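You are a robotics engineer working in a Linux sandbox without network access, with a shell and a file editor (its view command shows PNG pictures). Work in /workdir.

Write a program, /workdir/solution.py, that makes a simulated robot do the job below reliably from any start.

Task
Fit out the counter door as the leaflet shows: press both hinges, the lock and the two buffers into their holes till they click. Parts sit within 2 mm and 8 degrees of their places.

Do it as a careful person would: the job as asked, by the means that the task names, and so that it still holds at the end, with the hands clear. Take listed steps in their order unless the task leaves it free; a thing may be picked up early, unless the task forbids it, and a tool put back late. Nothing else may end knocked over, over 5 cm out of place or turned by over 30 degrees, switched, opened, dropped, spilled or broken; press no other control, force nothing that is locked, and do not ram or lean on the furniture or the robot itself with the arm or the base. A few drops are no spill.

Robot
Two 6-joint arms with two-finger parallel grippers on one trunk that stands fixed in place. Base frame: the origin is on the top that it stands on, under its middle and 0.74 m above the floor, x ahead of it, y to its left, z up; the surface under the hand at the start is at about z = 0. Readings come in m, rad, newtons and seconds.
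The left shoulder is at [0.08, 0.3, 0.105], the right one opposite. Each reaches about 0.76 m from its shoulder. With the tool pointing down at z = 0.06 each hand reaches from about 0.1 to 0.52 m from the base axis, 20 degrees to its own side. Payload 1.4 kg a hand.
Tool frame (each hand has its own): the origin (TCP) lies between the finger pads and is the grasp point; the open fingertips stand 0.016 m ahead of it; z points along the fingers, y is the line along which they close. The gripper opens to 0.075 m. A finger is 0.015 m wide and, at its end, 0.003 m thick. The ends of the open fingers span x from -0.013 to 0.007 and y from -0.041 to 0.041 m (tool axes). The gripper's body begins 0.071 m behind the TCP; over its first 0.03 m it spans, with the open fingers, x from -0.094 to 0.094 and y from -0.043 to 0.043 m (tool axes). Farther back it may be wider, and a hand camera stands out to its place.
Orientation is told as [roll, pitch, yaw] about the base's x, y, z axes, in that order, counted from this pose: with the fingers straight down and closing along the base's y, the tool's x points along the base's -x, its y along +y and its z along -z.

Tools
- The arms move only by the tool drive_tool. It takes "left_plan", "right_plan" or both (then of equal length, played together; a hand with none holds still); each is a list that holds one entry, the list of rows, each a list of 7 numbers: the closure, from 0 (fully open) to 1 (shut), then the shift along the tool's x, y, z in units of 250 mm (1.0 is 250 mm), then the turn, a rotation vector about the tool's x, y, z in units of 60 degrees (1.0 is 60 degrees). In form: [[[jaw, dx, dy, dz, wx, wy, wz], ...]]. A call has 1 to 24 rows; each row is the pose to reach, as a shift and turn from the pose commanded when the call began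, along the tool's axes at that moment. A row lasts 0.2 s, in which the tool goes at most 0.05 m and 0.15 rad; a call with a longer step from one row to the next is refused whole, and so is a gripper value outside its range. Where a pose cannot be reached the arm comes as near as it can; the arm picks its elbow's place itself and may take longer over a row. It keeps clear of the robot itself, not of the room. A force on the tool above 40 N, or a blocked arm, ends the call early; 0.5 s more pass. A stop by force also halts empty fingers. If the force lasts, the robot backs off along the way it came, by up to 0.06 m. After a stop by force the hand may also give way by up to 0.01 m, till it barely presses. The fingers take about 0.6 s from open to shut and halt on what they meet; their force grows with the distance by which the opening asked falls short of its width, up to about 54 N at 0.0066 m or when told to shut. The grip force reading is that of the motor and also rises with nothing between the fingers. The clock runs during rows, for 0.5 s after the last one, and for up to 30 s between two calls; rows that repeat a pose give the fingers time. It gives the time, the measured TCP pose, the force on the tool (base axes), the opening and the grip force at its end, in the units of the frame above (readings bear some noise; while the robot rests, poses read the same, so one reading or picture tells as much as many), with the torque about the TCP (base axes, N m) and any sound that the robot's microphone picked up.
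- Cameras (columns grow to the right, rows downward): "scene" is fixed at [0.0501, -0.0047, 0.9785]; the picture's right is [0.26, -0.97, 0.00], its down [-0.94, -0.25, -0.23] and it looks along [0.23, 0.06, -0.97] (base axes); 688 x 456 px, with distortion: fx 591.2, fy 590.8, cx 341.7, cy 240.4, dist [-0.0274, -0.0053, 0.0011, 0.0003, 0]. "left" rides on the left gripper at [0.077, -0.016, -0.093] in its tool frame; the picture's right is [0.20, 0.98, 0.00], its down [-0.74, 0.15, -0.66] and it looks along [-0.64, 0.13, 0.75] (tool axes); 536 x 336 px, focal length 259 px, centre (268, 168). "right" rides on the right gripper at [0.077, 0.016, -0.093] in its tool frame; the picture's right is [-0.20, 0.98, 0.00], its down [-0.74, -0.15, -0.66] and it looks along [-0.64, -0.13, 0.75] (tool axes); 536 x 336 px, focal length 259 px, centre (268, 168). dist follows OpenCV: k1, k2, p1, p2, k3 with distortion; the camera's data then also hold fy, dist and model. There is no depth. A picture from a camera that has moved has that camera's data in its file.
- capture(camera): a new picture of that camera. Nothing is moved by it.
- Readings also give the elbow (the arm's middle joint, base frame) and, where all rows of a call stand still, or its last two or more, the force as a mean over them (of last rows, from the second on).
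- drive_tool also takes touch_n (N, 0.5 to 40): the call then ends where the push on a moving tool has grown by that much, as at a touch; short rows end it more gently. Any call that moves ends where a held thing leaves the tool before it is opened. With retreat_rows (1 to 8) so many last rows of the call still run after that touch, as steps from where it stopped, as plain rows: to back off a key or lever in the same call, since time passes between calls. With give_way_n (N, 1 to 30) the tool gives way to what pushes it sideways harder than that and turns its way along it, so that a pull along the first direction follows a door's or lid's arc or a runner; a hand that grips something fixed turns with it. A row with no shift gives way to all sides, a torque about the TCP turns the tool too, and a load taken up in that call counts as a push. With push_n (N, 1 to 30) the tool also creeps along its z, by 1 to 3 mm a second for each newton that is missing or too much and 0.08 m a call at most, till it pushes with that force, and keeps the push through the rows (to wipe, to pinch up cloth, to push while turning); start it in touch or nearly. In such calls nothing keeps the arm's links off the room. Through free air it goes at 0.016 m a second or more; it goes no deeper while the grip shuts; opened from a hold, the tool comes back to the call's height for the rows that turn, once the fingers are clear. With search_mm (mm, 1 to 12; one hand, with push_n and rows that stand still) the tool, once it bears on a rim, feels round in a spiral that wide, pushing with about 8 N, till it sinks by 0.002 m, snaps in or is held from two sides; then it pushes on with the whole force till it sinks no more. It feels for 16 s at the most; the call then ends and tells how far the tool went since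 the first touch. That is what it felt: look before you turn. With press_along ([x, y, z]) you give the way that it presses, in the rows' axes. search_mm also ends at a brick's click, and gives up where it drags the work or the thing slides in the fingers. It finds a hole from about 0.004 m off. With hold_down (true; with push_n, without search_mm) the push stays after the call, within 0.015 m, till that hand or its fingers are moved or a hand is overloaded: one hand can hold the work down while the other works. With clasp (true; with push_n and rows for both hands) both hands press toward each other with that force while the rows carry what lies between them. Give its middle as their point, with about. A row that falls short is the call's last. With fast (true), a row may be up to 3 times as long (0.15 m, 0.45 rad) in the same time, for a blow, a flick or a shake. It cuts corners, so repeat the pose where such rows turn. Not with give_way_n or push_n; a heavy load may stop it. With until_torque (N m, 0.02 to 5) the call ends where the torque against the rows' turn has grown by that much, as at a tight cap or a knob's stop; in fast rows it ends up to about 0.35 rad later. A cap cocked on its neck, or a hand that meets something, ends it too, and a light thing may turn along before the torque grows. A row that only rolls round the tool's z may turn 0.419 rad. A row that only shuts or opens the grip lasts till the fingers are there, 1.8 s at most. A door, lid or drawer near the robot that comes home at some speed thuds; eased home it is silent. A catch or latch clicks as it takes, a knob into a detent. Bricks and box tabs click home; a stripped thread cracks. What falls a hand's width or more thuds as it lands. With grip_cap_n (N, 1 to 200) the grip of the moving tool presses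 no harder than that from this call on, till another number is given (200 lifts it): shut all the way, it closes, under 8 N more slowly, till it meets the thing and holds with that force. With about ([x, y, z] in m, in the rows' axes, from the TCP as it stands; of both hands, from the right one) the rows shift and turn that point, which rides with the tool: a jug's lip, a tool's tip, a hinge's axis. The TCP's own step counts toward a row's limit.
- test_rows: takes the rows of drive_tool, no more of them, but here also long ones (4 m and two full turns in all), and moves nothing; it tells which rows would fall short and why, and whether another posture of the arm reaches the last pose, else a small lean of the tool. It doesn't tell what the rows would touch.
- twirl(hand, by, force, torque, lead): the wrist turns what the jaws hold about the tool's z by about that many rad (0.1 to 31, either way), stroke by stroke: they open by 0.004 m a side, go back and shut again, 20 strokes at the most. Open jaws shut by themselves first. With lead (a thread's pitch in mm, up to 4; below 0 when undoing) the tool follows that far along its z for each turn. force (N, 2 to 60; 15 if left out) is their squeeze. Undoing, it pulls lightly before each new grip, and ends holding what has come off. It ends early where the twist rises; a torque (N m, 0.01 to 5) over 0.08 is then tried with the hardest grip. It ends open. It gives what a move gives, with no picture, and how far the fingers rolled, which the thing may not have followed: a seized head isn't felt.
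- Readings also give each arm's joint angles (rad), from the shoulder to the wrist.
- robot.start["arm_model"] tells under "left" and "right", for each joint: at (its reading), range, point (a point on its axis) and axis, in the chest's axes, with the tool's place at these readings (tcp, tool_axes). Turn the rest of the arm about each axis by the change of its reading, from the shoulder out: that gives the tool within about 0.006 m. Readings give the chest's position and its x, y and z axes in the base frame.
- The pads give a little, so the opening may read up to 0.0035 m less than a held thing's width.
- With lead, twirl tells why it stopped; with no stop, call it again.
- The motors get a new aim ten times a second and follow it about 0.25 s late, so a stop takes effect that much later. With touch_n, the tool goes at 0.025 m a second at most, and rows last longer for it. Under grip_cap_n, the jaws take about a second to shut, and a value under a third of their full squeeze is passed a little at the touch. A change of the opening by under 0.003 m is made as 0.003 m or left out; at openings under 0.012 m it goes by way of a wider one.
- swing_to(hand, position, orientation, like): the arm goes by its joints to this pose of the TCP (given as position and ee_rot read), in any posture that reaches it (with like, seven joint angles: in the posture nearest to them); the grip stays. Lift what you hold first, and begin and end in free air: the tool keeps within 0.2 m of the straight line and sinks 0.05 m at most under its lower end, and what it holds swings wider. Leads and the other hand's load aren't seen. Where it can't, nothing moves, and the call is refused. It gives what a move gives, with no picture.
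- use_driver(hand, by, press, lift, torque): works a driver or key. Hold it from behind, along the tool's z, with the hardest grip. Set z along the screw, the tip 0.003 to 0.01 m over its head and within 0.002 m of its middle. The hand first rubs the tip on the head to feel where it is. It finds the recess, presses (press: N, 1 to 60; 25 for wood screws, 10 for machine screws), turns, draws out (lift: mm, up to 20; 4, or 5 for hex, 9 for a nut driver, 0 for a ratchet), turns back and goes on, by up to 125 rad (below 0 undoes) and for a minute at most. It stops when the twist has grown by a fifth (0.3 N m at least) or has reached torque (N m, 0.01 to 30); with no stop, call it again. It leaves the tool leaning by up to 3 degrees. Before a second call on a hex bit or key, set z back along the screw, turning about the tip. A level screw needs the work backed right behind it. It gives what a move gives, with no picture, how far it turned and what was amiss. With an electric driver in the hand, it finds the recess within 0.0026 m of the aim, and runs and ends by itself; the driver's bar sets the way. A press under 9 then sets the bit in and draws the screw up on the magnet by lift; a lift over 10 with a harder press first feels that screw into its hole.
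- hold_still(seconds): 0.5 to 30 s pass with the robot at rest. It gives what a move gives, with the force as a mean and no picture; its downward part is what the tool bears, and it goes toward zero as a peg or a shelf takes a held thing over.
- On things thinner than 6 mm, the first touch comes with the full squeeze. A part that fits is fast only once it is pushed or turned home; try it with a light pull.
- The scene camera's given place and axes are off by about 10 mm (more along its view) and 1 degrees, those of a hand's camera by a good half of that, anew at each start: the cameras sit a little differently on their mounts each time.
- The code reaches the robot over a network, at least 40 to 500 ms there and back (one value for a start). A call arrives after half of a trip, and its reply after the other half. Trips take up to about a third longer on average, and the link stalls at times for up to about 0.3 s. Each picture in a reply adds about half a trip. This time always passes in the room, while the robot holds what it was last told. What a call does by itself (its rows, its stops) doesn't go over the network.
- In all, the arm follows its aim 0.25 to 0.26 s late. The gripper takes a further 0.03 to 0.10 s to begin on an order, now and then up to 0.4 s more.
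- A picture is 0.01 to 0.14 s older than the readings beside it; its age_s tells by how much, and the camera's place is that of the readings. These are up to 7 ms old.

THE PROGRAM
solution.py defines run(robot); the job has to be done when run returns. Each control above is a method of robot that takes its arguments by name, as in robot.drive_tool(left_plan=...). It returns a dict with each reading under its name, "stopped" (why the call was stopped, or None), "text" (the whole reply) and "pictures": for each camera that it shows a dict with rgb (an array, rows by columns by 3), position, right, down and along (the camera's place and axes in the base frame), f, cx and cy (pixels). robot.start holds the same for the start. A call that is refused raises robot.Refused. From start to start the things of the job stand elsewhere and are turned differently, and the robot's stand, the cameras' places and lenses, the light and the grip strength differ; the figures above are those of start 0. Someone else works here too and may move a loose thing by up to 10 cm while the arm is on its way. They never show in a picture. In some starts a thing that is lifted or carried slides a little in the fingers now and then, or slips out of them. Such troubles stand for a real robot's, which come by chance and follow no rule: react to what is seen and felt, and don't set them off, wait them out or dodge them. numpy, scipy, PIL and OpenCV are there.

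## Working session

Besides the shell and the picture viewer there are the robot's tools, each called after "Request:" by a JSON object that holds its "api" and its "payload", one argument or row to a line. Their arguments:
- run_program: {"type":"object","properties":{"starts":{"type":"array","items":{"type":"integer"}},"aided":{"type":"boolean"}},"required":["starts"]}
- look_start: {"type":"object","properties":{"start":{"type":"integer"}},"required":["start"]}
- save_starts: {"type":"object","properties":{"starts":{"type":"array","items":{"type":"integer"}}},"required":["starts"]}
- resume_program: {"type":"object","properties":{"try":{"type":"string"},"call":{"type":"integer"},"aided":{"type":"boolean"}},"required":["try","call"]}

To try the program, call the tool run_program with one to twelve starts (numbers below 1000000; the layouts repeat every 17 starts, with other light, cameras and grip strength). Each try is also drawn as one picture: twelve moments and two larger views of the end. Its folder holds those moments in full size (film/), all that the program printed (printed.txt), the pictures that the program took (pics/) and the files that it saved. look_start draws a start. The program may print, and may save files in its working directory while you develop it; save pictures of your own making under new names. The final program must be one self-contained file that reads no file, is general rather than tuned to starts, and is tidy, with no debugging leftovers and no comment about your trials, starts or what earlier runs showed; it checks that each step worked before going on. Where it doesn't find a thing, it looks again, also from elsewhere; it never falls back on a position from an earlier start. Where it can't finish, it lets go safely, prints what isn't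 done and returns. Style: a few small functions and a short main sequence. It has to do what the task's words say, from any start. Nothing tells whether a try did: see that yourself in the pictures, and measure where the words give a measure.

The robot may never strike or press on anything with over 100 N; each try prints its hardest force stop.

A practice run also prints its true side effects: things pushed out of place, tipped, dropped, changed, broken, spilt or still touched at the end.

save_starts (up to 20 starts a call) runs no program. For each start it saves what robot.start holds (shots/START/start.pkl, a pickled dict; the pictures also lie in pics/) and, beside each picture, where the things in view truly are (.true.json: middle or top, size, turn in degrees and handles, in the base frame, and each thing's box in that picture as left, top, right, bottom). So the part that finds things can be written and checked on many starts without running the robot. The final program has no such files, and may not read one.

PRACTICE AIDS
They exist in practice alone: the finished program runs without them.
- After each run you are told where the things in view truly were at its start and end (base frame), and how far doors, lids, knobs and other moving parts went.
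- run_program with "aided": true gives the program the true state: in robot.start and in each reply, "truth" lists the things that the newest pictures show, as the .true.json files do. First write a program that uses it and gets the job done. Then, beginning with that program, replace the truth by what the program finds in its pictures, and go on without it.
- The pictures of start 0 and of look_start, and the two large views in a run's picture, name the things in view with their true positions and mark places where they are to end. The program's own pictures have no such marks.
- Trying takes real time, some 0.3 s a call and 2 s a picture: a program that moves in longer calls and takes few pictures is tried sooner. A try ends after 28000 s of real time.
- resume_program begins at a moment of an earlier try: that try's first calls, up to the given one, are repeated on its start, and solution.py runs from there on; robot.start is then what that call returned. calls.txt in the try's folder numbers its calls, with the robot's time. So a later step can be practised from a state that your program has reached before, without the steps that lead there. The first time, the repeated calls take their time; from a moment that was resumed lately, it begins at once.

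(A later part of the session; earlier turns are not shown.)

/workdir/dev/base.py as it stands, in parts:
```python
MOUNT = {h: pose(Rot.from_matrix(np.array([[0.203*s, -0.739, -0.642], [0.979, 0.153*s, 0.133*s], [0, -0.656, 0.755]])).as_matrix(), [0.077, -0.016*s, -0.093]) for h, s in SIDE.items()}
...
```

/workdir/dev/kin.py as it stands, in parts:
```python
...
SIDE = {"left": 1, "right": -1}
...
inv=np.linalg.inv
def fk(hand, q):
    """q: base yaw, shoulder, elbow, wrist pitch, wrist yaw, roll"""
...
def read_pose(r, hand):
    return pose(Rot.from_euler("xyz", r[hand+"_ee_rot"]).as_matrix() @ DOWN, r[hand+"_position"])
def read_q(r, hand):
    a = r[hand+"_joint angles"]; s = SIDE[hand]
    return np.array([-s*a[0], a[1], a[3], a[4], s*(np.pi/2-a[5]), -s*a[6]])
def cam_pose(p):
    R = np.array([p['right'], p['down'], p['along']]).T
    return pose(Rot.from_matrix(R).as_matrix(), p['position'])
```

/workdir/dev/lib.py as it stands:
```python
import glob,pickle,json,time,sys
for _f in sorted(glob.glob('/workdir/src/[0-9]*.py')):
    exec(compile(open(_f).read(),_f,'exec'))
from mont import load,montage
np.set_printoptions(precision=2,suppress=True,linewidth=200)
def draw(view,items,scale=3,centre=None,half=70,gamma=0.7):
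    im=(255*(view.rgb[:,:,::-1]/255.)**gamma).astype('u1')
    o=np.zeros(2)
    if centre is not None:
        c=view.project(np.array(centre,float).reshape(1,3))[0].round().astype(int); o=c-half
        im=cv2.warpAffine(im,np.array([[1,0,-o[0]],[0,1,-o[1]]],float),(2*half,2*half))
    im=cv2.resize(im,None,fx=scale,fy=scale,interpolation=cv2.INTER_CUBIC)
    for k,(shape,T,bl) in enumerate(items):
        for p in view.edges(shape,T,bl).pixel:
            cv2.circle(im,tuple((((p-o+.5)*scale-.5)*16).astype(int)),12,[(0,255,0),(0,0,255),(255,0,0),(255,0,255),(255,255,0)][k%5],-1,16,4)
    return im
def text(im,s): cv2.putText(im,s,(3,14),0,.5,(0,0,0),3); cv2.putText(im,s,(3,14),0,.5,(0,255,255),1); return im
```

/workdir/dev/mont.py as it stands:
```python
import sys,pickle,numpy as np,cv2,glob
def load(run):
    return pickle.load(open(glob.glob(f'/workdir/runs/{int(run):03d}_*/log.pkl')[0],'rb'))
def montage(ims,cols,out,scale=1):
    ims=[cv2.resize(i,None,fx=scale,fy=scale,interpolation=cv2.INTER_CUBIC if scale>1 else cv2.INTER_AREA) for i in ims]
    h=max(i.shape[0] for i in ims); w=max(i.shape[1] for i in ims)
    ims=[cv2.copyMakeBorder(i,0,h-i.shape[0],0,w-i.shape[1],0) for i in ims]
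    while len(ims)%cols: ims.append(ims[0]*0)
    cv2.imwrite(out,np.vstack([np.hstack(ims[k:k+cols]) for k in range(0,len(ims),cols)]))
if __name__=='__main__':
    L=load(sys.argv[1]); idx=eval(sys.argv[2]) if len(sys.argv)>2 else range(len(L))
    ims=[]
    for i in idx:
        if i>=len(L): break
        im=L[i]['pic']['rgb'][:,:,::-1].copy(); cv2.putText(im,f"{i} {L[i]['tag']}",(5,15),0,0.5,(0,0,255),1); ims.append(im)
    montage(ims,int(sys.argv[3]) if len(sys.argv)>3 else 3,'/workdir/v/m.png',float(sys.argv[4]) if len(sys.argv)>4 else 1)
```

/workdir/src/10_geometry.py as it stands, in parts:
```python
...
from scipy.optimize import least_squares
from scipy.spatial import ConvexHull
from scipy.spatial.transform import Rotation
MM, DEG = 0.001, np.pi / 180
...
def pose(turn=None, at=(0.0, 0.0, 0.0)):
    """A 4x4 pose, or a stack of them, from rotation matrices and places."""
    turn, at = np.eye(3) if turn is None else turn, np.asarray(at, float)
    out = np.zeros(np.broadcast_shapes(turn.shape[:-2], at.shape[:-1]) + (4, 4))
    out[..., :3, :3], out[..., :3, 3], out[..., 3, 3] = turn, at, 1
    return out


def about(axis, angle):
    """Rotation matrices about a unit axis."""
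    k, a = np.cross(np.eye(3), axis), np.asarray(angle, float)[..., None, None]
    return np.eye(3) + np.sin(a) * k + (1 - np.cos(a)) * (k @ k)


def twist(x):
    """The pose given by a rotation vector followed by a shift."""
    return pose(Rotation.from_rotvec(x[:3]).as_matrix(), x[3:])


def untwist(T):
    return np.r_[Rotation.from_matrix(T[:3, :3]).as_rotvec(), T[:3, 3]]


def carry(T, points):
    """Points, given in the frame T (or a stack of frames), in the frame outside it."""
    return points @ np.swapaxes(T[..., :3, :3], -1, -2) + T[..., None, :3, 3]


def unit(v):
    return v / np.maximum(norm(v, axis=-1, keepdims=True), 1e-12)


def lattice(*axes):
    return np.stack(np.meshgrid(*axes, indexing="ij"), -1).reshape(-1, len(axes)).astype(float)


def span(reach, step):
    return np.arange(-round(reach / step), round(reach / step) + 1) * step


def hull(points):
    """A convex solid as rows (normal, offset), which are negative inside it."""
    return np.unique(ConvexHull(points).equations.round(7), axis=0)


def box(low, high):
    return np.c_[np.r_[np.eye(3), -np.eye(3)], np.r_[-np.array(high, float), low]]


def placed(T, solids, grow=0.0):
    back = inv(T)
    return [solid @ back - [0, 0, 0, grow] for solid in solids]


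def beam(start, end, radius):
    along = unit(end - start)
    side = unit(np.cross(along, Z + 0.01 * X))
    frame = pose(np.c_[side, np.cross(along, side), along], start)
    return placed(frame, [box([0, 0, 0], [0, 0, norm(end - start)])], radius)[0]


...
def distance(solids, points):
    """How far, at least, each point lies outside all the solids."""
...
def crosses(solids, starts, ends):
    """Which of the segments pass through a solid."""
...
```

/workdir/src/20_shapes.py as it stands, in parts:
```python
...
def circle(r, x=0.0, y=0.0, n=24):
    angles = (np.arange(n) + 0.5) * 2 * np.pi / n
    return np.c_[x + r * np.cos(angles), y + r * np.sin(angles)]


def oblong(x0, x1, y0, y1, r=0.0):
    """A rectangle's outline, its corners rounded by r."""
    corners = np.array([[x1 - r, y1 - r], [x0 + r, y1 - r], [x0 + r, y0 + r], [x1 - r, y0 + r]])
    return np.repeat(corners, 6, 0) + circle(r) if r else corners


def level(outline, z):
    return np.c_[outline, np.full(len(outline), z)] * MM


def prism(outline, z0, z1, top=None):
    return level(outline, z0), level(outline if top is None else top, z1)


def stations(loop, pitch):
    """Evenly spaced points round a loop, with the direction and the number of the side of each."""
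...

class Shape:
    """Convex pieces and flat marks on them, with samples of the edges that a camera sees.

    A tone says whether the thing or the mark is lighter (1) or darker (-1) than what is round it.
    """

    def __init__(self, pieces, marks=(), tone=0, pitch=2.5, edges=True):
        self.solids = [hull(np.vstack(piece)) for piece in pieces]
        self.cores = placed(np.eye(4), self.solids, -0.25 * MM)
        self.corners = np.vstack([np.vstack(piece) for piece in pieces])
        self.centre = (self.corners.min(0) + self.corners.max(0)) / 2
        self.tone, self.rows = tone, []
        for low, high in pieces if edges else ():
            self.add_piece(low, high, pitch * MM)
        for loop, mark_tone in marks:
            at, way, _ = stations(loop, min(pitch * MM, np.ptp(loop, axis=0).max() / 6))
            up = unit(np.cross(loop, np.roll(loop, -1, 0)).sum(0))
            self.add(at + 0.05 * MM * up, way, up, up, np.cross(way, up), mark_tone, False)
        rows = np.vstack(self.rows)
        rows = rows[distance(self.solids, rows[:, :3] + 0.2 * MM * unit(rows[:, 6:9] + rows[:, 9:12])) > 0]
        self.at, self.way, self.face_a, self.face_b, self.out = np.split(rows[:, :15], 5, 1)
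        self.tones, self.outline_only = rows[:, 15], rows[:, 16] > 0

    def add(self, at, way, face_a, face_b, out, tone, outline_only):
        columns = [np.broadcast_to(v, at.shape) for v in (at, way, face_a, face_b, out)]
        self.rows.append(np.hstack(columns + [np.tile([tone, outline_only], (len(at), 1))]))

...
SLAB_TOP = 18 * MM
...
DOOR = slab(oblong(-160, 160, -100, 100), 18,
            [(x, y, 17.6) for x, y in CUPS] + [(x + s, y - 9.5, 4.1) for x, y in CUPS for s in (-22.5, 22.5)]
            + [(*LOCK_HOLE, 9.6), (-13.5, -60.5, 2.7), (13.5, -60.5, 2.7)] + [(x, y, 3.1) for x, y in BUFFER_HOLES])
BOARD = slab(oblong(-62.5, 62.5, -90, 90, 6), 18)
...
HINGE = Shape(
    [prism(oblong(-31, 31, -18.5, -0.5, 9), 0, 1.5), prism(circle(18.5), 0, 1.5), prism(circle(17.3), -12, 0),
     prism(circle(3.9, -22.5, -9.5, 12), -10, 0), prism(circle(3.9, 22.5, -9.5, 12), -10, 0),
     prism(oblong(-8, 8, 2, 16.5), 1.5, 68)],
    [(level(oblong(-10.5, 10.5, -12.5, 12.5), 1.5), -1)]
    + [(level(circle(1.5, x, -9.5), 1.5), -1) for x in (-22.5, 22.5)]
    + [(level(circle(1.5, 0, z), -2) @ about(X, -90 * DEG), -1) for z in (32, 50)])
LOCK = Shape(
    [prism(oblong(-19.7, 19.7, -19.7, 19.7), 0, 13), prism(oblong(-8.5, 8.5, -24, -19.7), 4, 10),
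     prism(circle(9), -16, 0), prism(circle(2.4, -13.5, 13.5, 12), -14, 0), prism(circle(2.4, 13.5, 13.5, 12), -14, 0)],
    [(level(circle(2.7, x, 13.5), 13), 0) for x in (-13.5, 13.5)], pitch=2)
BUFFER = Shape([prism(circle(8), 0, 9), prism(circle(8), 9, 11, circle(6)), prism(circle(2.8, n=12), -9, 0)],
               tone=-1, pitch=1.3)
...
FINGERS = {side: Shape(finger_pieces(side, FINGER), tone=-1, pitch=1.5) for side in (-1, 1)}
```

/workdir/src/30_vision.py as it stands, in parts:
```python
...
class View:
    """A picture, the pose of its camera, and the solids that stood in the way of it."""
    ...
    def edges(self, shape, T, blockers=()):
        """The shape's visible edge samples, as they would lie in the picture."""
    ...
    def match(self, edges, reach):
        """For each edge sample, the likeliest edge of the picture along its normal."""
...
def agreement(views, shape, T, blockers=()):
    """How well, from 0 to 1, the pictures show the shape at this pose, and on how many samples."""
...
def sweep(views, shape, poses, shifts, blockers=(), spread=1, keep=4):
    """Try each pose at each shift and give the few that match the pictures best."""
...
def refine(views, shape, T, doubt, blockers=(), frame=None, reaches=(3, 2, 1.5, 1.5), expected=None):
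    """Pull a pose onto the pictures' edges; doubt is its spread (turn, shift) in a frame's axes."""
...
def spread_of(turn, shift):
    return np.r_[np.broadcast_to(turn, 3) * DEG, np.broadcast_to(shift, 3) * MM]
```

```bash
cd /workdir/dev; python - <<'E'
from kin import *
exec(open('base.py').read())
for s in range(34):
    r=pickle.load(open(f'../shots/{s}/start.pkl','rb'))
    e=[np.abs(fk(h,read_q(r,h))-read_pose(r,h))[:3].max(0) for h in SIDE]
    M=[inv(MOUNT[h])@inv(read_pose(r,h))@cam_pose(r['pictures'][h]) for h in SIDE]
    if s%3==0: print(s,np.round(np.array(e)[:,3]*1000,1),np.round(r['left_position'],3),np.round(r['right_position'],3),[np.round(m[:3,3]*1000,1) for m in M],[round(r['pictures'][h]['f'],1) for h in SIDE], np.round(r['pictures']['scene']['position'],2))
print(r.keys()); print(r['text'][:600]); print({k:v for k,v in r['pictures']['left'].items() if k!='rgb'})
E
```

```text
0 [0.3 0.3] [0.398 0.294 0.113] [ 0.398 -0.293  0.121] [array([ 0.9, -0.8, -0.9]), array([-0.5,  1.4, -0.2])] [259.4, 259.4] [ 0.05 -0.    0.98]
3 [0.6 0.4] [0.397 0.293 0.111] [ 0.398 -0.294  0.121] [array([-0.2,  1. ,  0.8]), array([-0.7, -0.7, -2. ])] [259.4, 259.4] [-0.02 -0.03  0.99]
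6 [0.4 0.5] [0.398 0.293 0.118] [ 0.399 -0.293  0.122] [array([0.3, 0.5, 0.2]), array([-0.8, -0.8, -1.5])] [259.4, 259.4] [-0.05  0.08  0.98]
9 [0.2 0.3] [0.398 0.294 0.104] [ 0.398 -0.294  0.122] [array([0.9, 0.4, 0.1]), array([-1.2, -0.1, -1.2])] [259.4, 259.4] [-0.04  0.09  0.98]
12 [0.5 0.3] [0.398 0.294 0.111] [ 0.379 -0.407  0.12 ] [array([ 0.5, -1.1, -0.9]), array([ 0.2,  0.5, -0.4])] [259.4, 259.4] [-0.36 -0.24  0.65]
15 [0.5 0.5] [0.398 0.294 0.114] [ 0.398 -0.293  0.122] [array([ 1.4, -0.3, -0.2]), array([-1.4,  1. , -1. ])] [259.4, 259.4] [ 0.07 -0.27  1.  ]
18 [0.1 0.3] [0.397 0.293 0.113] [ 0.399 -0.293  0.121] [array([-0.1,  0.3,  0.2]), array([-0. , -0.6, -1.7])] [259.4, 259.4] [-0.42  0.01  0.6 ]
21 [0.5 0.3] [0.397 0.293 0.113] [ 0.398 -0.293  0.122] [array([0.9, 0.4, 0.4]), array([-1.5,  0.1, -1.5])] [259.4, 259.4] [-0.53  0.9   1.26]
24 [0.4 0.6] [0.398 0.293 0.114] [ 0.398 -0.294  0.122] [array([ 0.7,  0.2, -0.3]), array([-1.3, -0.2, -1.3])] [259.4, 259.4] [ 0.02 -0.    1.02]
27 [0.2 0.6] [0.399 0.293 0.113] [ 0.398 -0.294  0.122] [array([-0.4,  0.9,  0.9]), array([-0.6, -0.9, -2.2])] [259.4, 259.4] [ 0.05 -0.04  1.02]
30 [0.6 0.4] [0.398 0.294 0.113] [ 0.399 -0.293  0.121] [array([-0.5,  0.3,  0.2]), array([-0.3, -0.9, -1.8])] [259.4, 259.4] [-0.04 -0.12  0.98]
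33 [0.4 0.1] [0.399 0.294 0.112] [ 0.399 -0.294  0.121] [array([-1.2,  0.2, -0. ]), array([ 0.5, -0.7, -1.6])] [259.4, 259.4] [-0.09 -0.08  0.97]
dict_keys(['stopped', 'text', 'clock', 'left_position', 'left_ee_rot', 'left_ft_force', 'left_moment', 'left_width', 'left_finger_force', 'left_joint angles', 'left_elbow', 'right_position', 'right_ee_rot', 'right_ft_force', 'right_moment', 'right_width', 'right_finger_force', 'right_joint angles', 'right_elbow', 'chest position', 'chest axes', 'pictures', 'arm_model'])
clock: 0.0
left_position: [0.3991, 0.2938, 0.1124]
left_ee_rot: [-0.014, 0.007, 0.007]
left_ft_force: [-0.1, 0.3, -1.2]
left_moment: [0.01, -0.01, -0.02]
left_width: 0.075
left_finger_force: 0.1
left_joint angles: [0.009, 0.44, 0.0, 1.337, 1.372, 1.557, 0.017]
left_elbow: [0.1929, 0.2991, 0.344]
right_position: [0.3987, -0.2944, 0.1211]
right_ee_rot: [0.011, 0.019, -0.011]
right_ft_force: [-1.0, 0.2, -0.6]
right_moment: [0.02, -0.01, 0.01]
right_width: 0.075
right_finger_force: 0.0
right_joint angles: [0.009, 0.454, 0.0, 1.286, 1.421, 1.56, 0.019]
right_elbow: [0.1962, -0.2989, 0.3421]
chest p
{'position': array([0.3232, 0.2774, 0.2063]), 'right': array([-0.2105,  0.9775, -0.0129]), 'down': array([0.741 , 0.1681, 0.6501]), 'along': array([ 0.6377,  0.1272, -0.7598]), 'f': 259.4, 'cx': 268.0, 'cy': 168.0, 'age_s': 0.023}
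```

```bash
cd /workdir; cat > src/40_arm.py <<'E'
# ---------------------------------------------------------------- one arm

UPPER, FORE, WRIST, BEND = 0.264, 0.2522, 0.074, 0.2402
WRIST_IN_TOOL = np.array([-0.044, 0.0, -0.166])
LOW = np.array([-2.4, -1.53, 0.035, -1.535, -1.535, -2.059])
HIGH = np.array([2.4, 2.05, 3.05, 1.535, 1.535, 2.059])
FRICTION = np.array([0.55, 1.4, 0.95, 0.9, 0.85, 1.0]) * DEG
DOWN = np.diag([-1.0, 1.0, -1.0])
OPEN = 75 * MM
PALM = box([-0.094, -0.05, -0.101], [0.02, 0.05, -0.068])
HAND_BALLS = MM * np.array(
    [[-44, 0, z, 36] for z in (-105, -135)] + [[x, y, -85, 18] for x in (-80, -44, -8) for y in (-35, 0, 35)]
    + [[x, 0, -105, 14] for x in (10, 35, 60)] + [[85, y, -102, 19] for y in (-16, 16)])


def skeleton(q):
    """The places of the shoulder, elbow and wrist joints and the tool's pose, seen from the arm's foot."""
    yaw, lean = about(Z, q[..., 0]), np.cumsum(q[..., 1:4], -1) - [0, BEND, 0]
    links = np.stack([np.sin(lean), 0 * lean, np.cos(lean)], -1) * [[UPPER], [FORE], [WRIST]]
    joints = (np.cumsum(np.insert(links, 0, 0, -2), -2) + 0.02 * X) @ np.swapaxes(yaw, -1, -2)
    turn = yaw @ about(Y, lean[..., 2]) @ about(X, q[..., 4]) @ about(Z, q[..., 5])
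    return joints, pose(turn, joints[..., 3, :] - turn @ WRIST_IN_TOOL)


def angles_for(T):
    """The joint angles for a tool pose seen from the arm's foot; nan where there are none."""
    x, y, z = np.moveaxis(T[..., :3, 3] + T[..., :3, :3] @ WRIST_IN_TOOL, -1, 0)
    yaw = np.arctan2(y, x)
    turn = about(Z, -yaw) @ T[..., :3, :3]
    lean = np.arctan2(turn[..., 0, 2], turn[..., 2, 2]) % (2 * np.pi)
    out, up = np.hypot(x, y) - 0.02 - WRIST * np.sin(lean), z - WRIST * np.cos(lean)
    with np.errstate(invalid="ignore"):
        bend = np.arccos((out ** 2 + up ** 2 - UPPER ** 2 - FORE ** 2) / (2 * UPPER * FORE))
    shoulder = np.arctan2(out, up) - np.arctan2(FORE * np.sin(bend), UPPER + FORE * np.cos(bend))
    return np.stack([yaw, shoulder, bend + BEND, lean - shoulder - bend - BEND,
                     -np.arcsin(np.clip(turn[..., 1, 2], -1, 1)), np.arctan2(turn[..., 1, 0], turn[..., 1, 1])], -1)


def slack(q):
    """How far the joints are from their limits."""
    return np.nan_to_num(np.minimum(q - LOW, HIGH - q).min(-1), nan=-1)


def finger_poses(tool, opening):
    return [(FINGERS[side], tool @ pose(at=side * opening / 2 * Y)) for side in (-1, 1)]


def camera_pose(picture):
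    axes = np.c_[picture["right"], picture["down"], picture["along"]]
    return pose(Rotation.from_matrix(axes).as_matrix(), picture["position"])


class Arm:
    """An arm's joints as read (q) and as commanded (aim), and the errors found in its model."""

    def __init__(self, robot, hand):
        self.robot, self.hand, self.side = robot, hand, 1 if hand == "left" else -1
        self.plain_foot = pose(at=[0.06, 0.3 * self.side, 0.105])
        self.read(robot.start)
        self.plain_mount = inv(self.plain(self.q)) @ camera_pose(robot.start["pictures"][hand])
        self.aim, self.droop, self.opening, self.load = self.q, np.zeros(6), OPEN, None
        self.set_errors(np.zeros(18))

    def set_errors(self, errors):
        self.errors, self.offsets = errors, errors[:6]
        self.foot, self.mount = self.plain_foot @ twist(errors[6:12]), self.plain_mount @ twist(errors[12:])

    def read(self, reply):
        turn = Rotation.from_euler("xyz", reply[self.hand + "_ee_rot"]).as_matrix() @ DOWN
        self.q = angles_for(inv(self.plain_foot) @ pose(turn, reply[self.hand + "_position"]))
        self.width, self.reply = reply[self.hand + "_width"], reply

    def plain(self, q):
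        return self.plain_foot @ skeleton(q)[1]

    def tool(self, q=None):
        return self.foot @ skeleton((self.q if q is None else q) + self.offsets)[1]

    def solve(self, T):
        return angles_for(inv(self.foot) @ T) - self.offsets

    def balls(self, q, opening):
        """Centres and radii of balls that stand for the arm, its fingers and what they hold."""
        joints, tool = skeleton(q + self.offsets)
        links = carry(self.foot, LINK_MIX @ joints)
        small = [carry(T, finger.skin) for finger, T in finger_poses(np.eye(4), opening)]
        small += [carry(self.load.in_hand, self.load.shape.skin)] if self.load else []
        hand = np.vstack([HAND_BALLS[:, :3]] + small)
        radii = np.r_[np.full(len(LINK_MIX), 0.042), HAND_BALLS[:, 3], np.zeros(len(hand) - len(HAND_BALLS))]
        return np.concatenate([links, carry(self.foot @ tool, hand)], -2), radii

    def link_solids(self):
        joints, tool = carry(self.foot, skeleton(self.q + self.offsets)[0]), self.tool()
        chain = np.vstack([joints[0] - 0.08 * Z, joints, carry(tool, HAND_BALLS[0, :3])])
        return [beam(a, b, 0.04) for a, b in zip(chain, chain[1:])] + placed(tool, [PALM])

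    def finger_solids(self, grow):
        return [s for finger, T in finger_poses(self.tool(), self.width) for s in placed(T, finger.solids, grow)]

    def solids(self):
        stalk = beam(*carry(self.tool(), np.array([[0, 0, -0.105], [0.085, 0, -0.102]])), 0.025)
        return self.link_solids() + self.finger_solids(5 * MM) + [stalk]

    def sync(self):
        """Make the commanded pose known again, by commanding the present one outright."""
        self.aim = np.clip(self.q, LOW + 0.01, HIGH - 0.01)
        T = self.plain(self.aim)
        self.read(self.robot.swing_to(hand=self.hand, position=T[:3, 3].tolist(),
                                      orientation=Rotation.from_matrix(T[:3, :3] @ DOWN).as_euler("xyz").tolist()))

    def play(self, aims, **options):
        """Drive through joint aims, a row for each; gives the reason if the call was stopped."""
        for first in range(0, len(aims), 20):
            chunk = np.clip(aims[first:first + 20], LOW, HIGH)
            moves = [untwist(T) for T in inv(self.plain(self.aim)) @ self.plain(chunk)]
            rows = [[1 - self.opening / OPEN, *(m[3:] / 0.25).tolist(), *(m[:3] / (60 * DEG)).tolist()] for m in moves]
            self.read(self.robot.drive_tool(**{self.hand + "_plan": [rows]}, **options))
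            self.aim = self.q if self.reply["stopped"] else chunk[-1]
            if self.reply["stopped"]:
                return self.reply["stopped"]
        return None

    def paced(self, corners, stride):
        """Joint aims from the present one through some corners, in steps that a row allows."""
        aims = [self.aim]
        for corner in corners:
            fine = self.plain(np.linspace(aims[-1], corner, 13))
            steps = np.array([untwist(T) for T in inv(fine[:-1]) @ fine[1:]])
            rows = 12 * max(norm(steps[:, :3], axis=1).max() / 0.14, norm(steps[:, 3:], axis=1).max() / stride)
            aims += list(np.linspace(aims[-1], corner, int(rows) + 2)[1:])
        return aims[1:]

    def follow(self, corners, stride=0.045, rest=1, **options):
        """Go through joint poses, each aim leading its joint by the friction that holds it back."""
        aims, stuck, lead = [], self.q, self.aim - self.q
        for q in corners:
            moves = np.abs(q - stuck) > 0.12 * DEG
            lead = np.where(moves, np.sign(q - stuck) * 0.9 * FRICTION + self.droop, lead)
            stuck = np.where(moves, q, stuck)
            aims.append(stuck + lead)
        return self.play(self.paced(aims, stride) + aims[-1:] * rest, **options)

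    def slide(self, T, step=0.008, **options):
        """Move the tool straight to a pose."""
        start = self.tool()
        move = untwist(inv(start) @ T)
        count = int(max(norm(move[3:]) / step, norm(move[:3]) / 0.06)) + 1
        path = self.solve(np.array([start @ twist(move * k / count) for k in range(1, count + 1)]))
        return self.follow(path[slack(path) > -0.03], **options) if (slack(path) > -0.03).any() else "out of reach"

    def settle(self, T):
        """Bring the tool exactly to a pose, shaking the joints free of their friction ever more gently."""
        q = self.solve(T)
        shake = 1.2 * FRICTION * [1, 1, -1, 1, -1, 1]
        aims = [q + self.droop + shake * (-1) ** k * (1 - 0.08 * k) for k in range(7) for _ in range(2)]
        stopped = self.play(self.paced(aims + [q + self.droop] * 2, 0.045))
        self.droop = np.clip(self.droop + 0.7 * (q - self.q), -2 * FRICTION, 2 * FRICTION)
        return stopped

    def set_jaws(self, opening, **options):
        self.opening = float(np.clip(opening, 0, OPEN))
        return self.play([self.aim] * 2, **options)


LINK_MIX = np.array([[0.5, 0.5, 0, 0], [0, 1, 0, 0], [0, 0.75, 0.25, 0], [0, 0.5, 0.5, 0], [0, 0.25, 0.75, 0],
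                     [0, 0, 1, 0], [0, 0, 0.5, 0.5], [0, 0, 0, 1]])
E
python - <<'E'
import re
p='/workdir/src/20_shapes.py'; s=open(p).read()
s=s.replace('''        self.corners = np.vstack([np.vstack(piece) for piece in pieces])
        self.centre = (self.corners.min(0) + self.corners.max(0)) / 2
''','''        self.boxes = [box(np.vstack(piece).min(0), np.vstack(piece).max(0)) for piece in pieces]
        self.corners = np.vstack([np.vstack(piece) for piece in pieces])
        self.centre = (self.corners.min(0) + self.corners.max(0)) / 2
        self.skin = np.unique(np.vstack([np.linspace(low, high, 2)[:, ::max(1, len(low) // 4)].reshape(-1, 3)
                                         for low, high in pieces]), axis=0)
''')
s=s.replace('''        rows = rows[distance(self.solids, rows[:, :3] + 0.2 * MM * unit(rows[:, 6:9] + rows[:, 9:12])) > 0]
''','''        rows = rows[distance(self.solids, rows[:, :3] + 0.2 * MM * rows[:, 9:12]) > 0.1 * MM]
''')
s=s.replace("stations(loop, min(pitch * MM, np.ptp(loop, axis=0).max() / 6))","stations(loop, min(pitch * MM, np.ptp(loop, axis=0).max() / 4))")
s=s.replace("prism(oblong(-8, 8, 2, 16.5), 1.5, 68)","prism(oblong(-7.7, 7.7, 2.7, 16.7), 1.5, 68)")
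s=s.replace("level(circle(1.5, 0, z), -2)","level(circle(1.5, 0, z), -2.7)")
open(p,'w').write(s)
E
cat > src/50_bench.py <<'E'
# ---------------------------------------------------------------- the bench: what stands where, and how to get about

class Trouble(Exception):
    """A step did not work out."""


class Thing:
    def __init__(self, name, shape, T):
        self.name, self.shape, self.pose = name, shape, T

    @property
    def centre(self):
        return carry(self.pose, self.shape.centre)[0]

    def boxes(self, grow=0.0):
        return placed(self.pose, self.shape.boxes, grow)

    def solids(self, grow=0.0):
        return placed(self.pose, self.shape.solids, grow)


TABLE = np.array([[0.0, 0, 1, 0]])
MAST = [box([-0.055, -0.055, 0], [0.055, 0.055, 0.12]), beam(0.1 * Z, np.array([-0.2, 0, 0.6]), 0.03)]
EFFORT = np.array([1.0, 1.0, 0.8, 0.5, 0.4, 0.25])


class Bench:
    def __init__(self, robot):
        self.robot, self.arms = robot, [Arm(robot, "left"), Arm(robot, "right")]
        self.door, self.boards, self.leaflet, self.parts, self.views = None, [], [], [], []
        self.headroom, self.dice = 0.1, np.random.default_rng(1)

    @property
    def slabs(self):
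        return ([self.door] if self.door else []) + self.boards

    def other(self, arm):
        return self.arms[arm is self.arms[0]]

    def obstacles(self, *skipped):
        """Solids for all that stands on the bench; headroom covers what has not been found yet."""
        things = [thing for thing in self.slabs + self.parts if thing not in skipped]
        return [TABLE - [0, 0, 0, self.headroom]] + MAST + self.leaflet + [s for t in things for s in t.boxes()]

    def blockers(self, *skipped):
        things = [thing for thing in self.slabs + self.parts if thing not in skipped]
        return self.leaflet + [s for t in things for s in t.boxes(-0.5 * MM)]

    def room(self, arm, q, solids, opening=None):
        """The gap between the arm, at each of these joint angles, and the solids."""
        centres, radii = arm.balls(q, arm.opening if opening is None else opening)
        foot = beam(arm.foot[:3, 3] * [1, 1, 0], arm.foot[:3, 3], 0.04)
        return (distance(solids + [foot], centres) - radii).min(-1)

    def route(self, arm, goal, margin):
        """Corners of a free way to the goal, or None; near its ends it may be as tight as they are."""
        solids = self.obstacles(arm.load) + self.other(arm).solids()
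        ends = np.array([arm.q, goal])
        tight = self.room(arm, ends, solids) - 2 * MM

        def free(q):
            away = norm((q[:, None] - ends) * EFFORT, axis=2)
            return self.room(arm, q, solids) > np.minimum((tight + 0.05 * away).min(1), margin)

        def passable(a, b):
            return free(np.linspace(a, b, int(norm((b - a) * EFFORT) / 0.025) + 3)).all()

        if passable(*ends):
            return [goal]
        share = np.clip(self.dice.uniform(-0.3, 1.3, (500, 1)), 0, 1)
        nodes = ends[0] + share * (ends[1] - ends[0]) + self.dice.normal([0, -0.1, -0.1, 0, 0, 0], 0.5, (500, 6)) \
            * self.dice.uniform(0.1, 1, (500, 1))
        nodes = nodes[slack(nodes) > 0.02]
        nodes = np.vstack([ends, nodes[free(nodes)][:120]])
        cost, sound = norm((nodes[:, None] - nodes) * EFFORT, axis=2) ** 1.2 + 0.1, set()
        cost[0, 1] = cost[1, 0] = 0
        for _ in range(600):
            after, path = dijkstra(cost, indices=1, return_predecessors=True)[1], [0]
            if after[0] < 0:
                break
            while path[-1] != 1:
                path.append(after[path[-1]])
            for a, b in zip(path, path[1:]):
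                if (a, b) not in sound and not passable(nodes[a], nodes[b]):
                    cost[a, b] = cost[b, a] = 0
                    break
                sound.add((a, b))
            else:
                return list(nodes[path[1:]])
        return None

    def travel(self, arm, goal):
        for margin in (0.025, 0.015, 0.008):
            corners = self.route(arm, goal, margin)
            if corners:
                break
        else:
            raise Trouble(f"no free way for the {arm.hand} arm")
        way = np.vstack([arm.q] + corners)
        way = np.vstack([np.linspace(a, b, 3)[1:] for a, b in zip(way, way[1:])])
        stopped = arm.follow(way, stride=0.035 if arm.load else 0.045)
        if stopped:
            raise Trouble(stopped)

    def park(self, arm):
        rest = np.array([0.35 * arm.side, -0.55, 1.25, 1.2, 0, 0])
        if np.abs(arm.q - rest).max() > 0.1:
            self.travel(arm, rest)

    def snap(self, arm):
        """A picture from a hand's camera."""
        picture = self.robot.capture(camera=arm.hand)["pictures"][arm.hand]
        view = View(picture, arm.tool() @ arm.mount, arm.finger_solids(1.5 * MM))
        view.behind = placed(arm.tool(), [PALM]) + arm.link_solids()[:3] + self.other(arm).solids() + MAST
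        view.blockers += view.behind
        view.arm, view.q, view.aim, view.width = arm, arm.q, arm.aim, arm.width
        return view

    def outlooks(self, arm, target, near, far, lowest, margin=0.02, skipped=()):
        """Joint angles from which the arm's camera sees a point, from at least some degrees above it."""
        count = 1500
        heading, roll = self.dice.uniform(0, 2 * np.pi, (2, count))
        sight = about(Z, heading) @ about(Y, (180 - self.dice.uniform(0, 90 - lowest, count)) * DEG)
        eyes = target - sight[:, :, 2] * self.dice.uniform(near, far, (count, 1))
        q = arm.solve(pose(sight @ about(Z, roll) @ about(X, -0.28), eyes) @ inv(arm.mount))
        fit = (slack(q) > 0.06) & ~crosses(self.blockers(*skipped) + MAST, eyes, target + 5 * MM * Z)
        q = q[fit][:300]
        return q[self.room(arm, q, self.obstacles() + self.other(arm).solids()) > margin] if len(q) else q


def varied(q, count, start):
    """Some of the joint poses that differ most, in an order that is quick to go through."""
    chosen = [start]
    for _ in range(min(count, len(q))):
        chosen.append(q[norm((q[:, None] - chosen) * [1, 1, 1, 1, 1, 0.5], axis=2).min(1).argmax()])
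    order, rest = chosen[:1], chosen[1:]
    while rest:
        order.append(rest.pop(int(norm((np.array(rest) - order[-1]) * EFFORT, axis=1).argmin())))
    return order[1:]
E
sed -i 's/^from scipy.spatial import ConvexHull/from scipy.sparse.csgraph import dijkstra\nfrom scipy.spatial import ConvexHull/' src/10_geometry.py
cat > dev/wrap.py <<'E'
# ======== dev wrapper
import pickle, time, traceback
NOTES = []
def note(**kw): NOTES.append(dict(kw, call=len(CALLS)))
CALLS = []
class Tap:
    def __init__(s, robot): s.r = robot; s.start = robot.start; s.Refused = robot.Refused; s.clock = 0
    def __getattr__(s, name):
        def call(**kw):
            try: out = getattr(s.r, name)(**kw)
            except s.r.Refused as e:
                CALLS.append((name, kw, {'refused': str(e)})); print('REFUSED', name, str(e)[:200]); raise
            keep = dict(out)
            keep['pictures'] = {k: dict(p, rgb=cv2.imencode('.png', p['rgb'])[1]) for k, p in (out.get('pictures') or {}).items()}
            CALLS.append((name, kw, keep)); s.clock = out.get('clock', s.clock)
            return out
        return call
_run = run
def run(robot):
    np.set_printoptions(precision=2, suppress=True, linewidth=200)
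    t = time.process_time(); tap = Tap(robot)
    try: _run(tap)
    except Exception: print(traceback.format_exc()[-1500:])
    finally:
        pickle.dump(dict(start=robot.start, calls=CALLS, notes=NOTES), open('log.pkl', 'wb'))
        print('cpu %.0f s, sim %.0f s, calls %d, pictures %d' % (time.process_time() - t, tap.clock, len(CALLS), sum(c[0] == 'capture' for c in CALLS)))
E
cat > dev/build.sh <<'E'
#!/bin/bash
# usage: build.sh [dev files...]  (none: final)
cd /workdir
for f in src/[0-9]*.py; do cat $f; echo; echo; done | sed -e :a -e '/^\n*$/{$d;N;ba' -e '}' > solution.py
for f in "$@"; do echo; echo; cat dev/$f; done >> solution.py
python -m py_compile solution.py && wc -l solution.py
E
chmod +x dev/build.sh; cd dev; python -c "
from lib import *
print([len(s.at) for s in (DOOR,BOARD,HINGE,LOCK,BUFFER,FINGERS[1])],[len(s.skin) for s in (DOOR,BOARD,HINGE,LOCK,BUFFER,FINGERS[1])])
q=np.random.uniform(LOW,HIGH,(5,6))*.5+[0,0,.5,0,0,0]; print(abs(angles_for(skeleton(q)[1])-q).max(1))
"
```

```text
[369, 120, 628, 644, 459, 1388] [8, 8, 48, 40, 20, 28]
[0. 0. 0. 0. 0.]
```

```bash
cd /workdir; python - <<'E'
p='/workdir/src/20_shapes.py'; s=open(p).read()
s=s.replace('''        self.skin = np.unique(np.vstack([np.linspace(low, high, 2)[:, ::max(1, len(low) // 4)].reshape(-1, 3)
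                                         for low, high in pieces]), axis=0)
''','''        self.skin = skin_points(pieces)
''')
s=s.replace('''class Shape:
''','''def skin_points(pieces, extra=16):
    """The pieces' main corners, and more points in the widest gaps between them."""
    chosen = np.unique(np.vstack([loop[::len(loop) // 4] for piece in pieces for loop in piece]), axis=0)
    dense = np.vstack([stations(loop, 3 * MM)[0] for low, high in pieces for loop in np.linspace(low, high, 7)])
    for _ in range(extra):
        chosen = np.vstack([chosen, dense[norm(dense[:, None] - chosen, axis=2).min(1).argmax()]])
    return chosen


class Shape:
''')
open(p,'w').write(s)
E
cat > src/60_survey.py <<'E'
# ---------------------------------------------------------------- the survey: slabs, leaflet and the arms' own errors

ARM_DOUBT = np.r_[np.full(6, 2.5 * DEG), spread_of(0.7, 8), spread_of(0.6, 4)]
FLAT = spread_of([0.01, 0.01, 10], [30, 30, 0.01])


def spun(T, angles):
    """The pose turned about the upright through its origin."""
    return pose(about(Z, angles) @ T[:3, :3], T[:3, 3])


def flat_shifts(reach, step):
    return lattice(span(reach, step), span(reach, step), [0])


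def register(view, slab, reach, flips=(0,)):
    """Where a slab seems to lie in one view whose camera is only roughly known, and how well it fits."""
    turns = lattice(np.array(flips), span(9 * DEG, 3 * DEG)).sum(1)
    rough = sweep([view], slab.shape, spun(slab.pose, turns), flat_shifts(reach, 4 * MM), spread=4, keep=3)
    fits = [refine([view], slab.shape, T, spread_of(4, 20), reaches=(9, 6, 4, 3, 2, 1.5)) for T in rough]
    return max(((agreement([view], slab.shape, T)[0], T) for T in fits), key=lambda fit: fit[0])


def adjust(bench, sightings):
    """Find the arms' errors and the slabs' places that best explain edges matched in the hands' views."""
    slabs = bench.slabs
    were = [slab.pose for slab in slabs]

    def apply(x):
        for arm, errors in zip(bench.arms, x[:36].reshape(2, 18)):
            arm.set_errors(errors * ARM_DOUBT)
        for slab, T, (turn, dx, dy) in zip(slabs, were, x[36:].reshape(-1, 3)):
            slab.pose = T @ twist(FLAT * [0, 0, turn, dx, dy, 0])

    def misses(x):
        apply(x)
        out = [x]
        for view, slab, matches in sightings:
            camera = view.arm.tool(view.q) @ view.arm.mount
            miss = view.misses(matches, slab.pose, camera)
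            out.append(np.arcsinh(miss / 2) * np.sqrt(matches.weight * 100 / (len(miss) + 60)))
        return np.concatenate(out)

    x = np.r_[np.ravel([arm.errors / ARM_DOUBT for arm in bench.arms]), np.zeros(3 * len(slabs))]
    apply(least_squares(misses, x, max_nfev=15).x)
    for view in bench.views:
        view.camera = view.arm.tool(view.q) @ view.arm.mount


def sighting(view, slab, T, reach, blockers=()):
    return view, slab, view.match(view.edges(slab.shape, T, blockers), reach)
E
cat > dev/truthworld.py <<'E'
def leaflet_solids(T):
    return placed(T, [hull(np.array([[x, y, z] for x in (-0.215, 0.215) for y, z in ((-0.005, 0), (0.15, 0.27), (0.2, 0.27), (0.2, 0))]))])
def from_truth(bench, things):
    bench.boards, bench.parts = [], []
    for t in things:
        R = about(Z, t['yaw'] * DEG); c = np.array(t['centre'])
        if 'blank' in t['name']: bench.door = Thing('door', DOOR, pose(R, [c[0], c[1], SLAB_TOP]))
        if 'board' in t['name']: bench.boards.append(Thing('board', BOARD, pose(R, [c[0], c[1], SLAB_TOP])))
        if 'leaflet' in t['name']: bench.leaflet = leaflet_solids(pose(R, [c[0], c[1], 0]) @ pose(at=[0, -0.0965, 0]))
E
cat > dev/e5.py <<'E'
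def run(robot):
    bench = Bench(robot); from_truth(bench, robot.start['truth'])
    for arm in bench.arms:
        arm.sync(); arm.follow([np.r_[arm.q[0], -0.55, 0.9, 1.5, 0, 0]]); bench.park(arm)
    robot.capture(camera='scene')
    seen = []
    for arm in bench.arms:
        q = bench.outlooks(arm, bench.door.pose[:3, 3], 0.22, 0.36, 45)
        for goal in varied(q, 6, arm.q):
            bench.travel(arm, goal); v = bench.snap(arm); bench.views.append(v)
            score, T = register(v, bench.door, 0.04)
            print(arm.hand, round(score, 2), untwist(inv(bench.door.pose) @ T) / spread_of(1, 1), (arm.q - goal) / DEG)
            if score > 0.4: seen.append(sighting(v, bench.door, T, 1.5))
        adjust(bench, seen)
        for board in bench.boards:
            if board.pose[1, 3] * arm.side > min(b.pose[1, 3] * arm.side for b in bench.boards):
                for goal in varied(bench.outlooks(arm, board.pose[:3, 3], 0.22, 0.33, 50), 4, arm.q):
                    bench.travel(arm, goal); bench.views.append(bench.snap(arm))
        bench.park(arm)
    for v in bench.views: note(hand=v.arm.hand, q=v.q, aim=v.aim, width=v.width)
    for arm in bench.arms: print(arm.errors / np.r_[[DEG] * 6, spread_of(1, 1), spread_of(1, 1)])
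E
dev/build.sh truthworld.py e5.py wrap.py; cd dev; cat > t2.py <<'E'
from lib import *
exec(open('truthworld.py').read())
class R: pass
for s in range(17):
    r=R(); r.start=pickle.load(open(f'../shots/{s}/start.pkl','rb')); b=Bench(r); from_truth(b,json.load(open(f'../shots/{s}/pics/000_scene.true.json'))['things'])
    out=[]
    for arm in b.arms:
        q1=np.r_[arm.q[0],-0.55,0.9,1.5,0,0]; q2=np.array([0.35*arm.side,-0.55,1.25,1.2,0,0])
        out.append((b.room(arm,np.linspace(arm.q,q1,6),b.leaflet or [TABLE])*1000).round())
        arm.q=q2
    t=time.time(); n=[len(b.outlooks(a,b.door.pose[:3,3],.22,.36,45)) for a in b.arms]
    print(s,out,n,round(time.time()-t,2),arm.tool(q1)[:3,3],arm.tool(q2)[:3,3])
E
python t2.py
```

```text
812 solution.py
0 [array([38., 46., 50., 48., 42., 31.]), array([37., 46., 50., 49., 42., 31.])] [124, 99] 0.05 [ 0.19 -0.3   0.47] [ 0.25 -0.37  0.44]
1 [array([38., 46., 50., 48., 42., 31.]), array([-12.,  10.,  50.,  49.,  42.,  31.])] [100, 54] 0.05 [ 0.19 -0.3   0.47] [ 0.25 -0.37  0.44]
2 [array([38., 46., 50., 48., 42., 31.]), array([37., 46., 50., 49., 42., 31.])] [131, 107] 0.03 [ 0.19 -0.3   0.47] [ 0.25 -0.37  0.44]
3 [array([38., 46., 50., 48., 42., 31.]), array([37., 46., 50., 49., 42., 31.])] [130, 103] 0.03 [ 0.19 -0.3   0.47] [ 0.25 -0.37  0.44]
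4 [array([38., 46., 50., 48., 42., 31.]), array([37., 46., 50., 49., 42., 31.])] [111, 107] 0.03 [ 0.19 -0.3   0.47] [ 0.25 -0.37  0.44]
5 [array([38., 46., 50., 48., 42., 31.]), array([37., 46., 50., 48., 42., 31.])] [120, 106] 0.03 [ 0.19 -0.3   0.47] [ 0.25 -0.37  0.44]
6 [array([37., 46., 50., 48., 42., 31.]), array([37., 46., 50., 49., 42., 31.])] [118, 116] 0.04 [ 0.19 -0.3   0.47] [ 0.25 -0.37  0.44]
7 [array([37., 46., 50., 48., 42., 31.]), array([37., 46., 50., 48., 42., 31.])] [122, 105] 0.04 [ 0.19 -0.3   0.47] [ 0.25 -0.37  0.44]
8 [array([38., 46., 50., 48., 42., 31.]), array([37., 46., 50., 49., 42., 31.])] [126, 113] 0.03 [ 0.19 -0.3   0.47] [ 0.25 -0.37  0.44]
9 [array([38., 46., 50., 48., 42., 31.]), array([37., 46., 50., 49., 42., 31.])] [114, 111] 0.03 [ 0.19 -0.3   0.47] [ 0.25 -0.37  0.44]
10 [array([38., 46., 50., 48., 42., 31.]), array([37., 46., 50., 49., 42., 31.])] [124, 110] 0.03 [ 0.19 -0.3   0.47] [ 0.25 -0.37  0.44]
11 [array([37., 46., 50., 48., 42., 31.]), array([37., 46., 50., 49., 42., 31.])] [123, 96] 0.03 [ 0.19 -0.3   0.47] [ 0.25 -0.37  0.44]
12 [array([38., 46., 50., 48., 42., 31.]), array([25., 22., 50., 48., 42., 31.])] [119, 76] 0.03 [ 0.18 -0.34  0.47] [ 0.25 -0.37  0.44]
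13 [array([38., 46., 50., 48., 42., 31.]), array([37., 46., 50., 49., 42., 31.])] [124, 95] 0.03 [ 0.19 -0.3   0.47] [ 0.25 -0.37  0.44]
14 [array([38., 46., 50., 48., 42., 31.]), array([37., 46., 50., 49., 42., 31.])] [126, 96] 0.03 [ 0.19 -0.3   0.47] [ 0.25 -0.37  0.44]
15 [array([38., 46., 50., 48., 42., 31.]), array([37., 46., 50., 49., 42., 31.])] [100, 101] 0.03 [ 0.19 -0.3   0.47] [ 0.25 -0.37  0.44]
16 [array([37., 46., 50., 48., 42., 31.]), array([37., 46., 50., 49., 42., 31.])] [122, 111] 0.04 [ 0.19 -0.3   0.47] [ 0.25 -0.37  0.44]
```

```bash
cd /workdir; python - <<'E'
p='/workdir/src/40_arm.py'; s=open(p).read()
s=s.replace('''

LINK_MIX = np.array([[0.5, 0.5, 0, 0], [0, 1, 0, 0], [0, 0.75, 0.25, 0], [0, 0.5, 0.5, 0], [0, 0.25, 0.75, 0],
                     [0, 0, 1, 0], [0, 0, 0.5, 0.5], [0, 0, 0, 1]])
''','')
s=s.replace('''HAND_BALLS = MM''','''LINK_MIX = np.array([[0, 1 - k, k, 0] for k in (0, 0.25, 0.5, 0.75, 1)] + [[0, 0, 0.5, 0.5], [0, 0, 0, 1]])
HAND_BALLS = MM''')
open(p,'w').write(s)
E
dev/build.sh truthworld.py e5.py wrap.py
```

```text
809 solution.py
```

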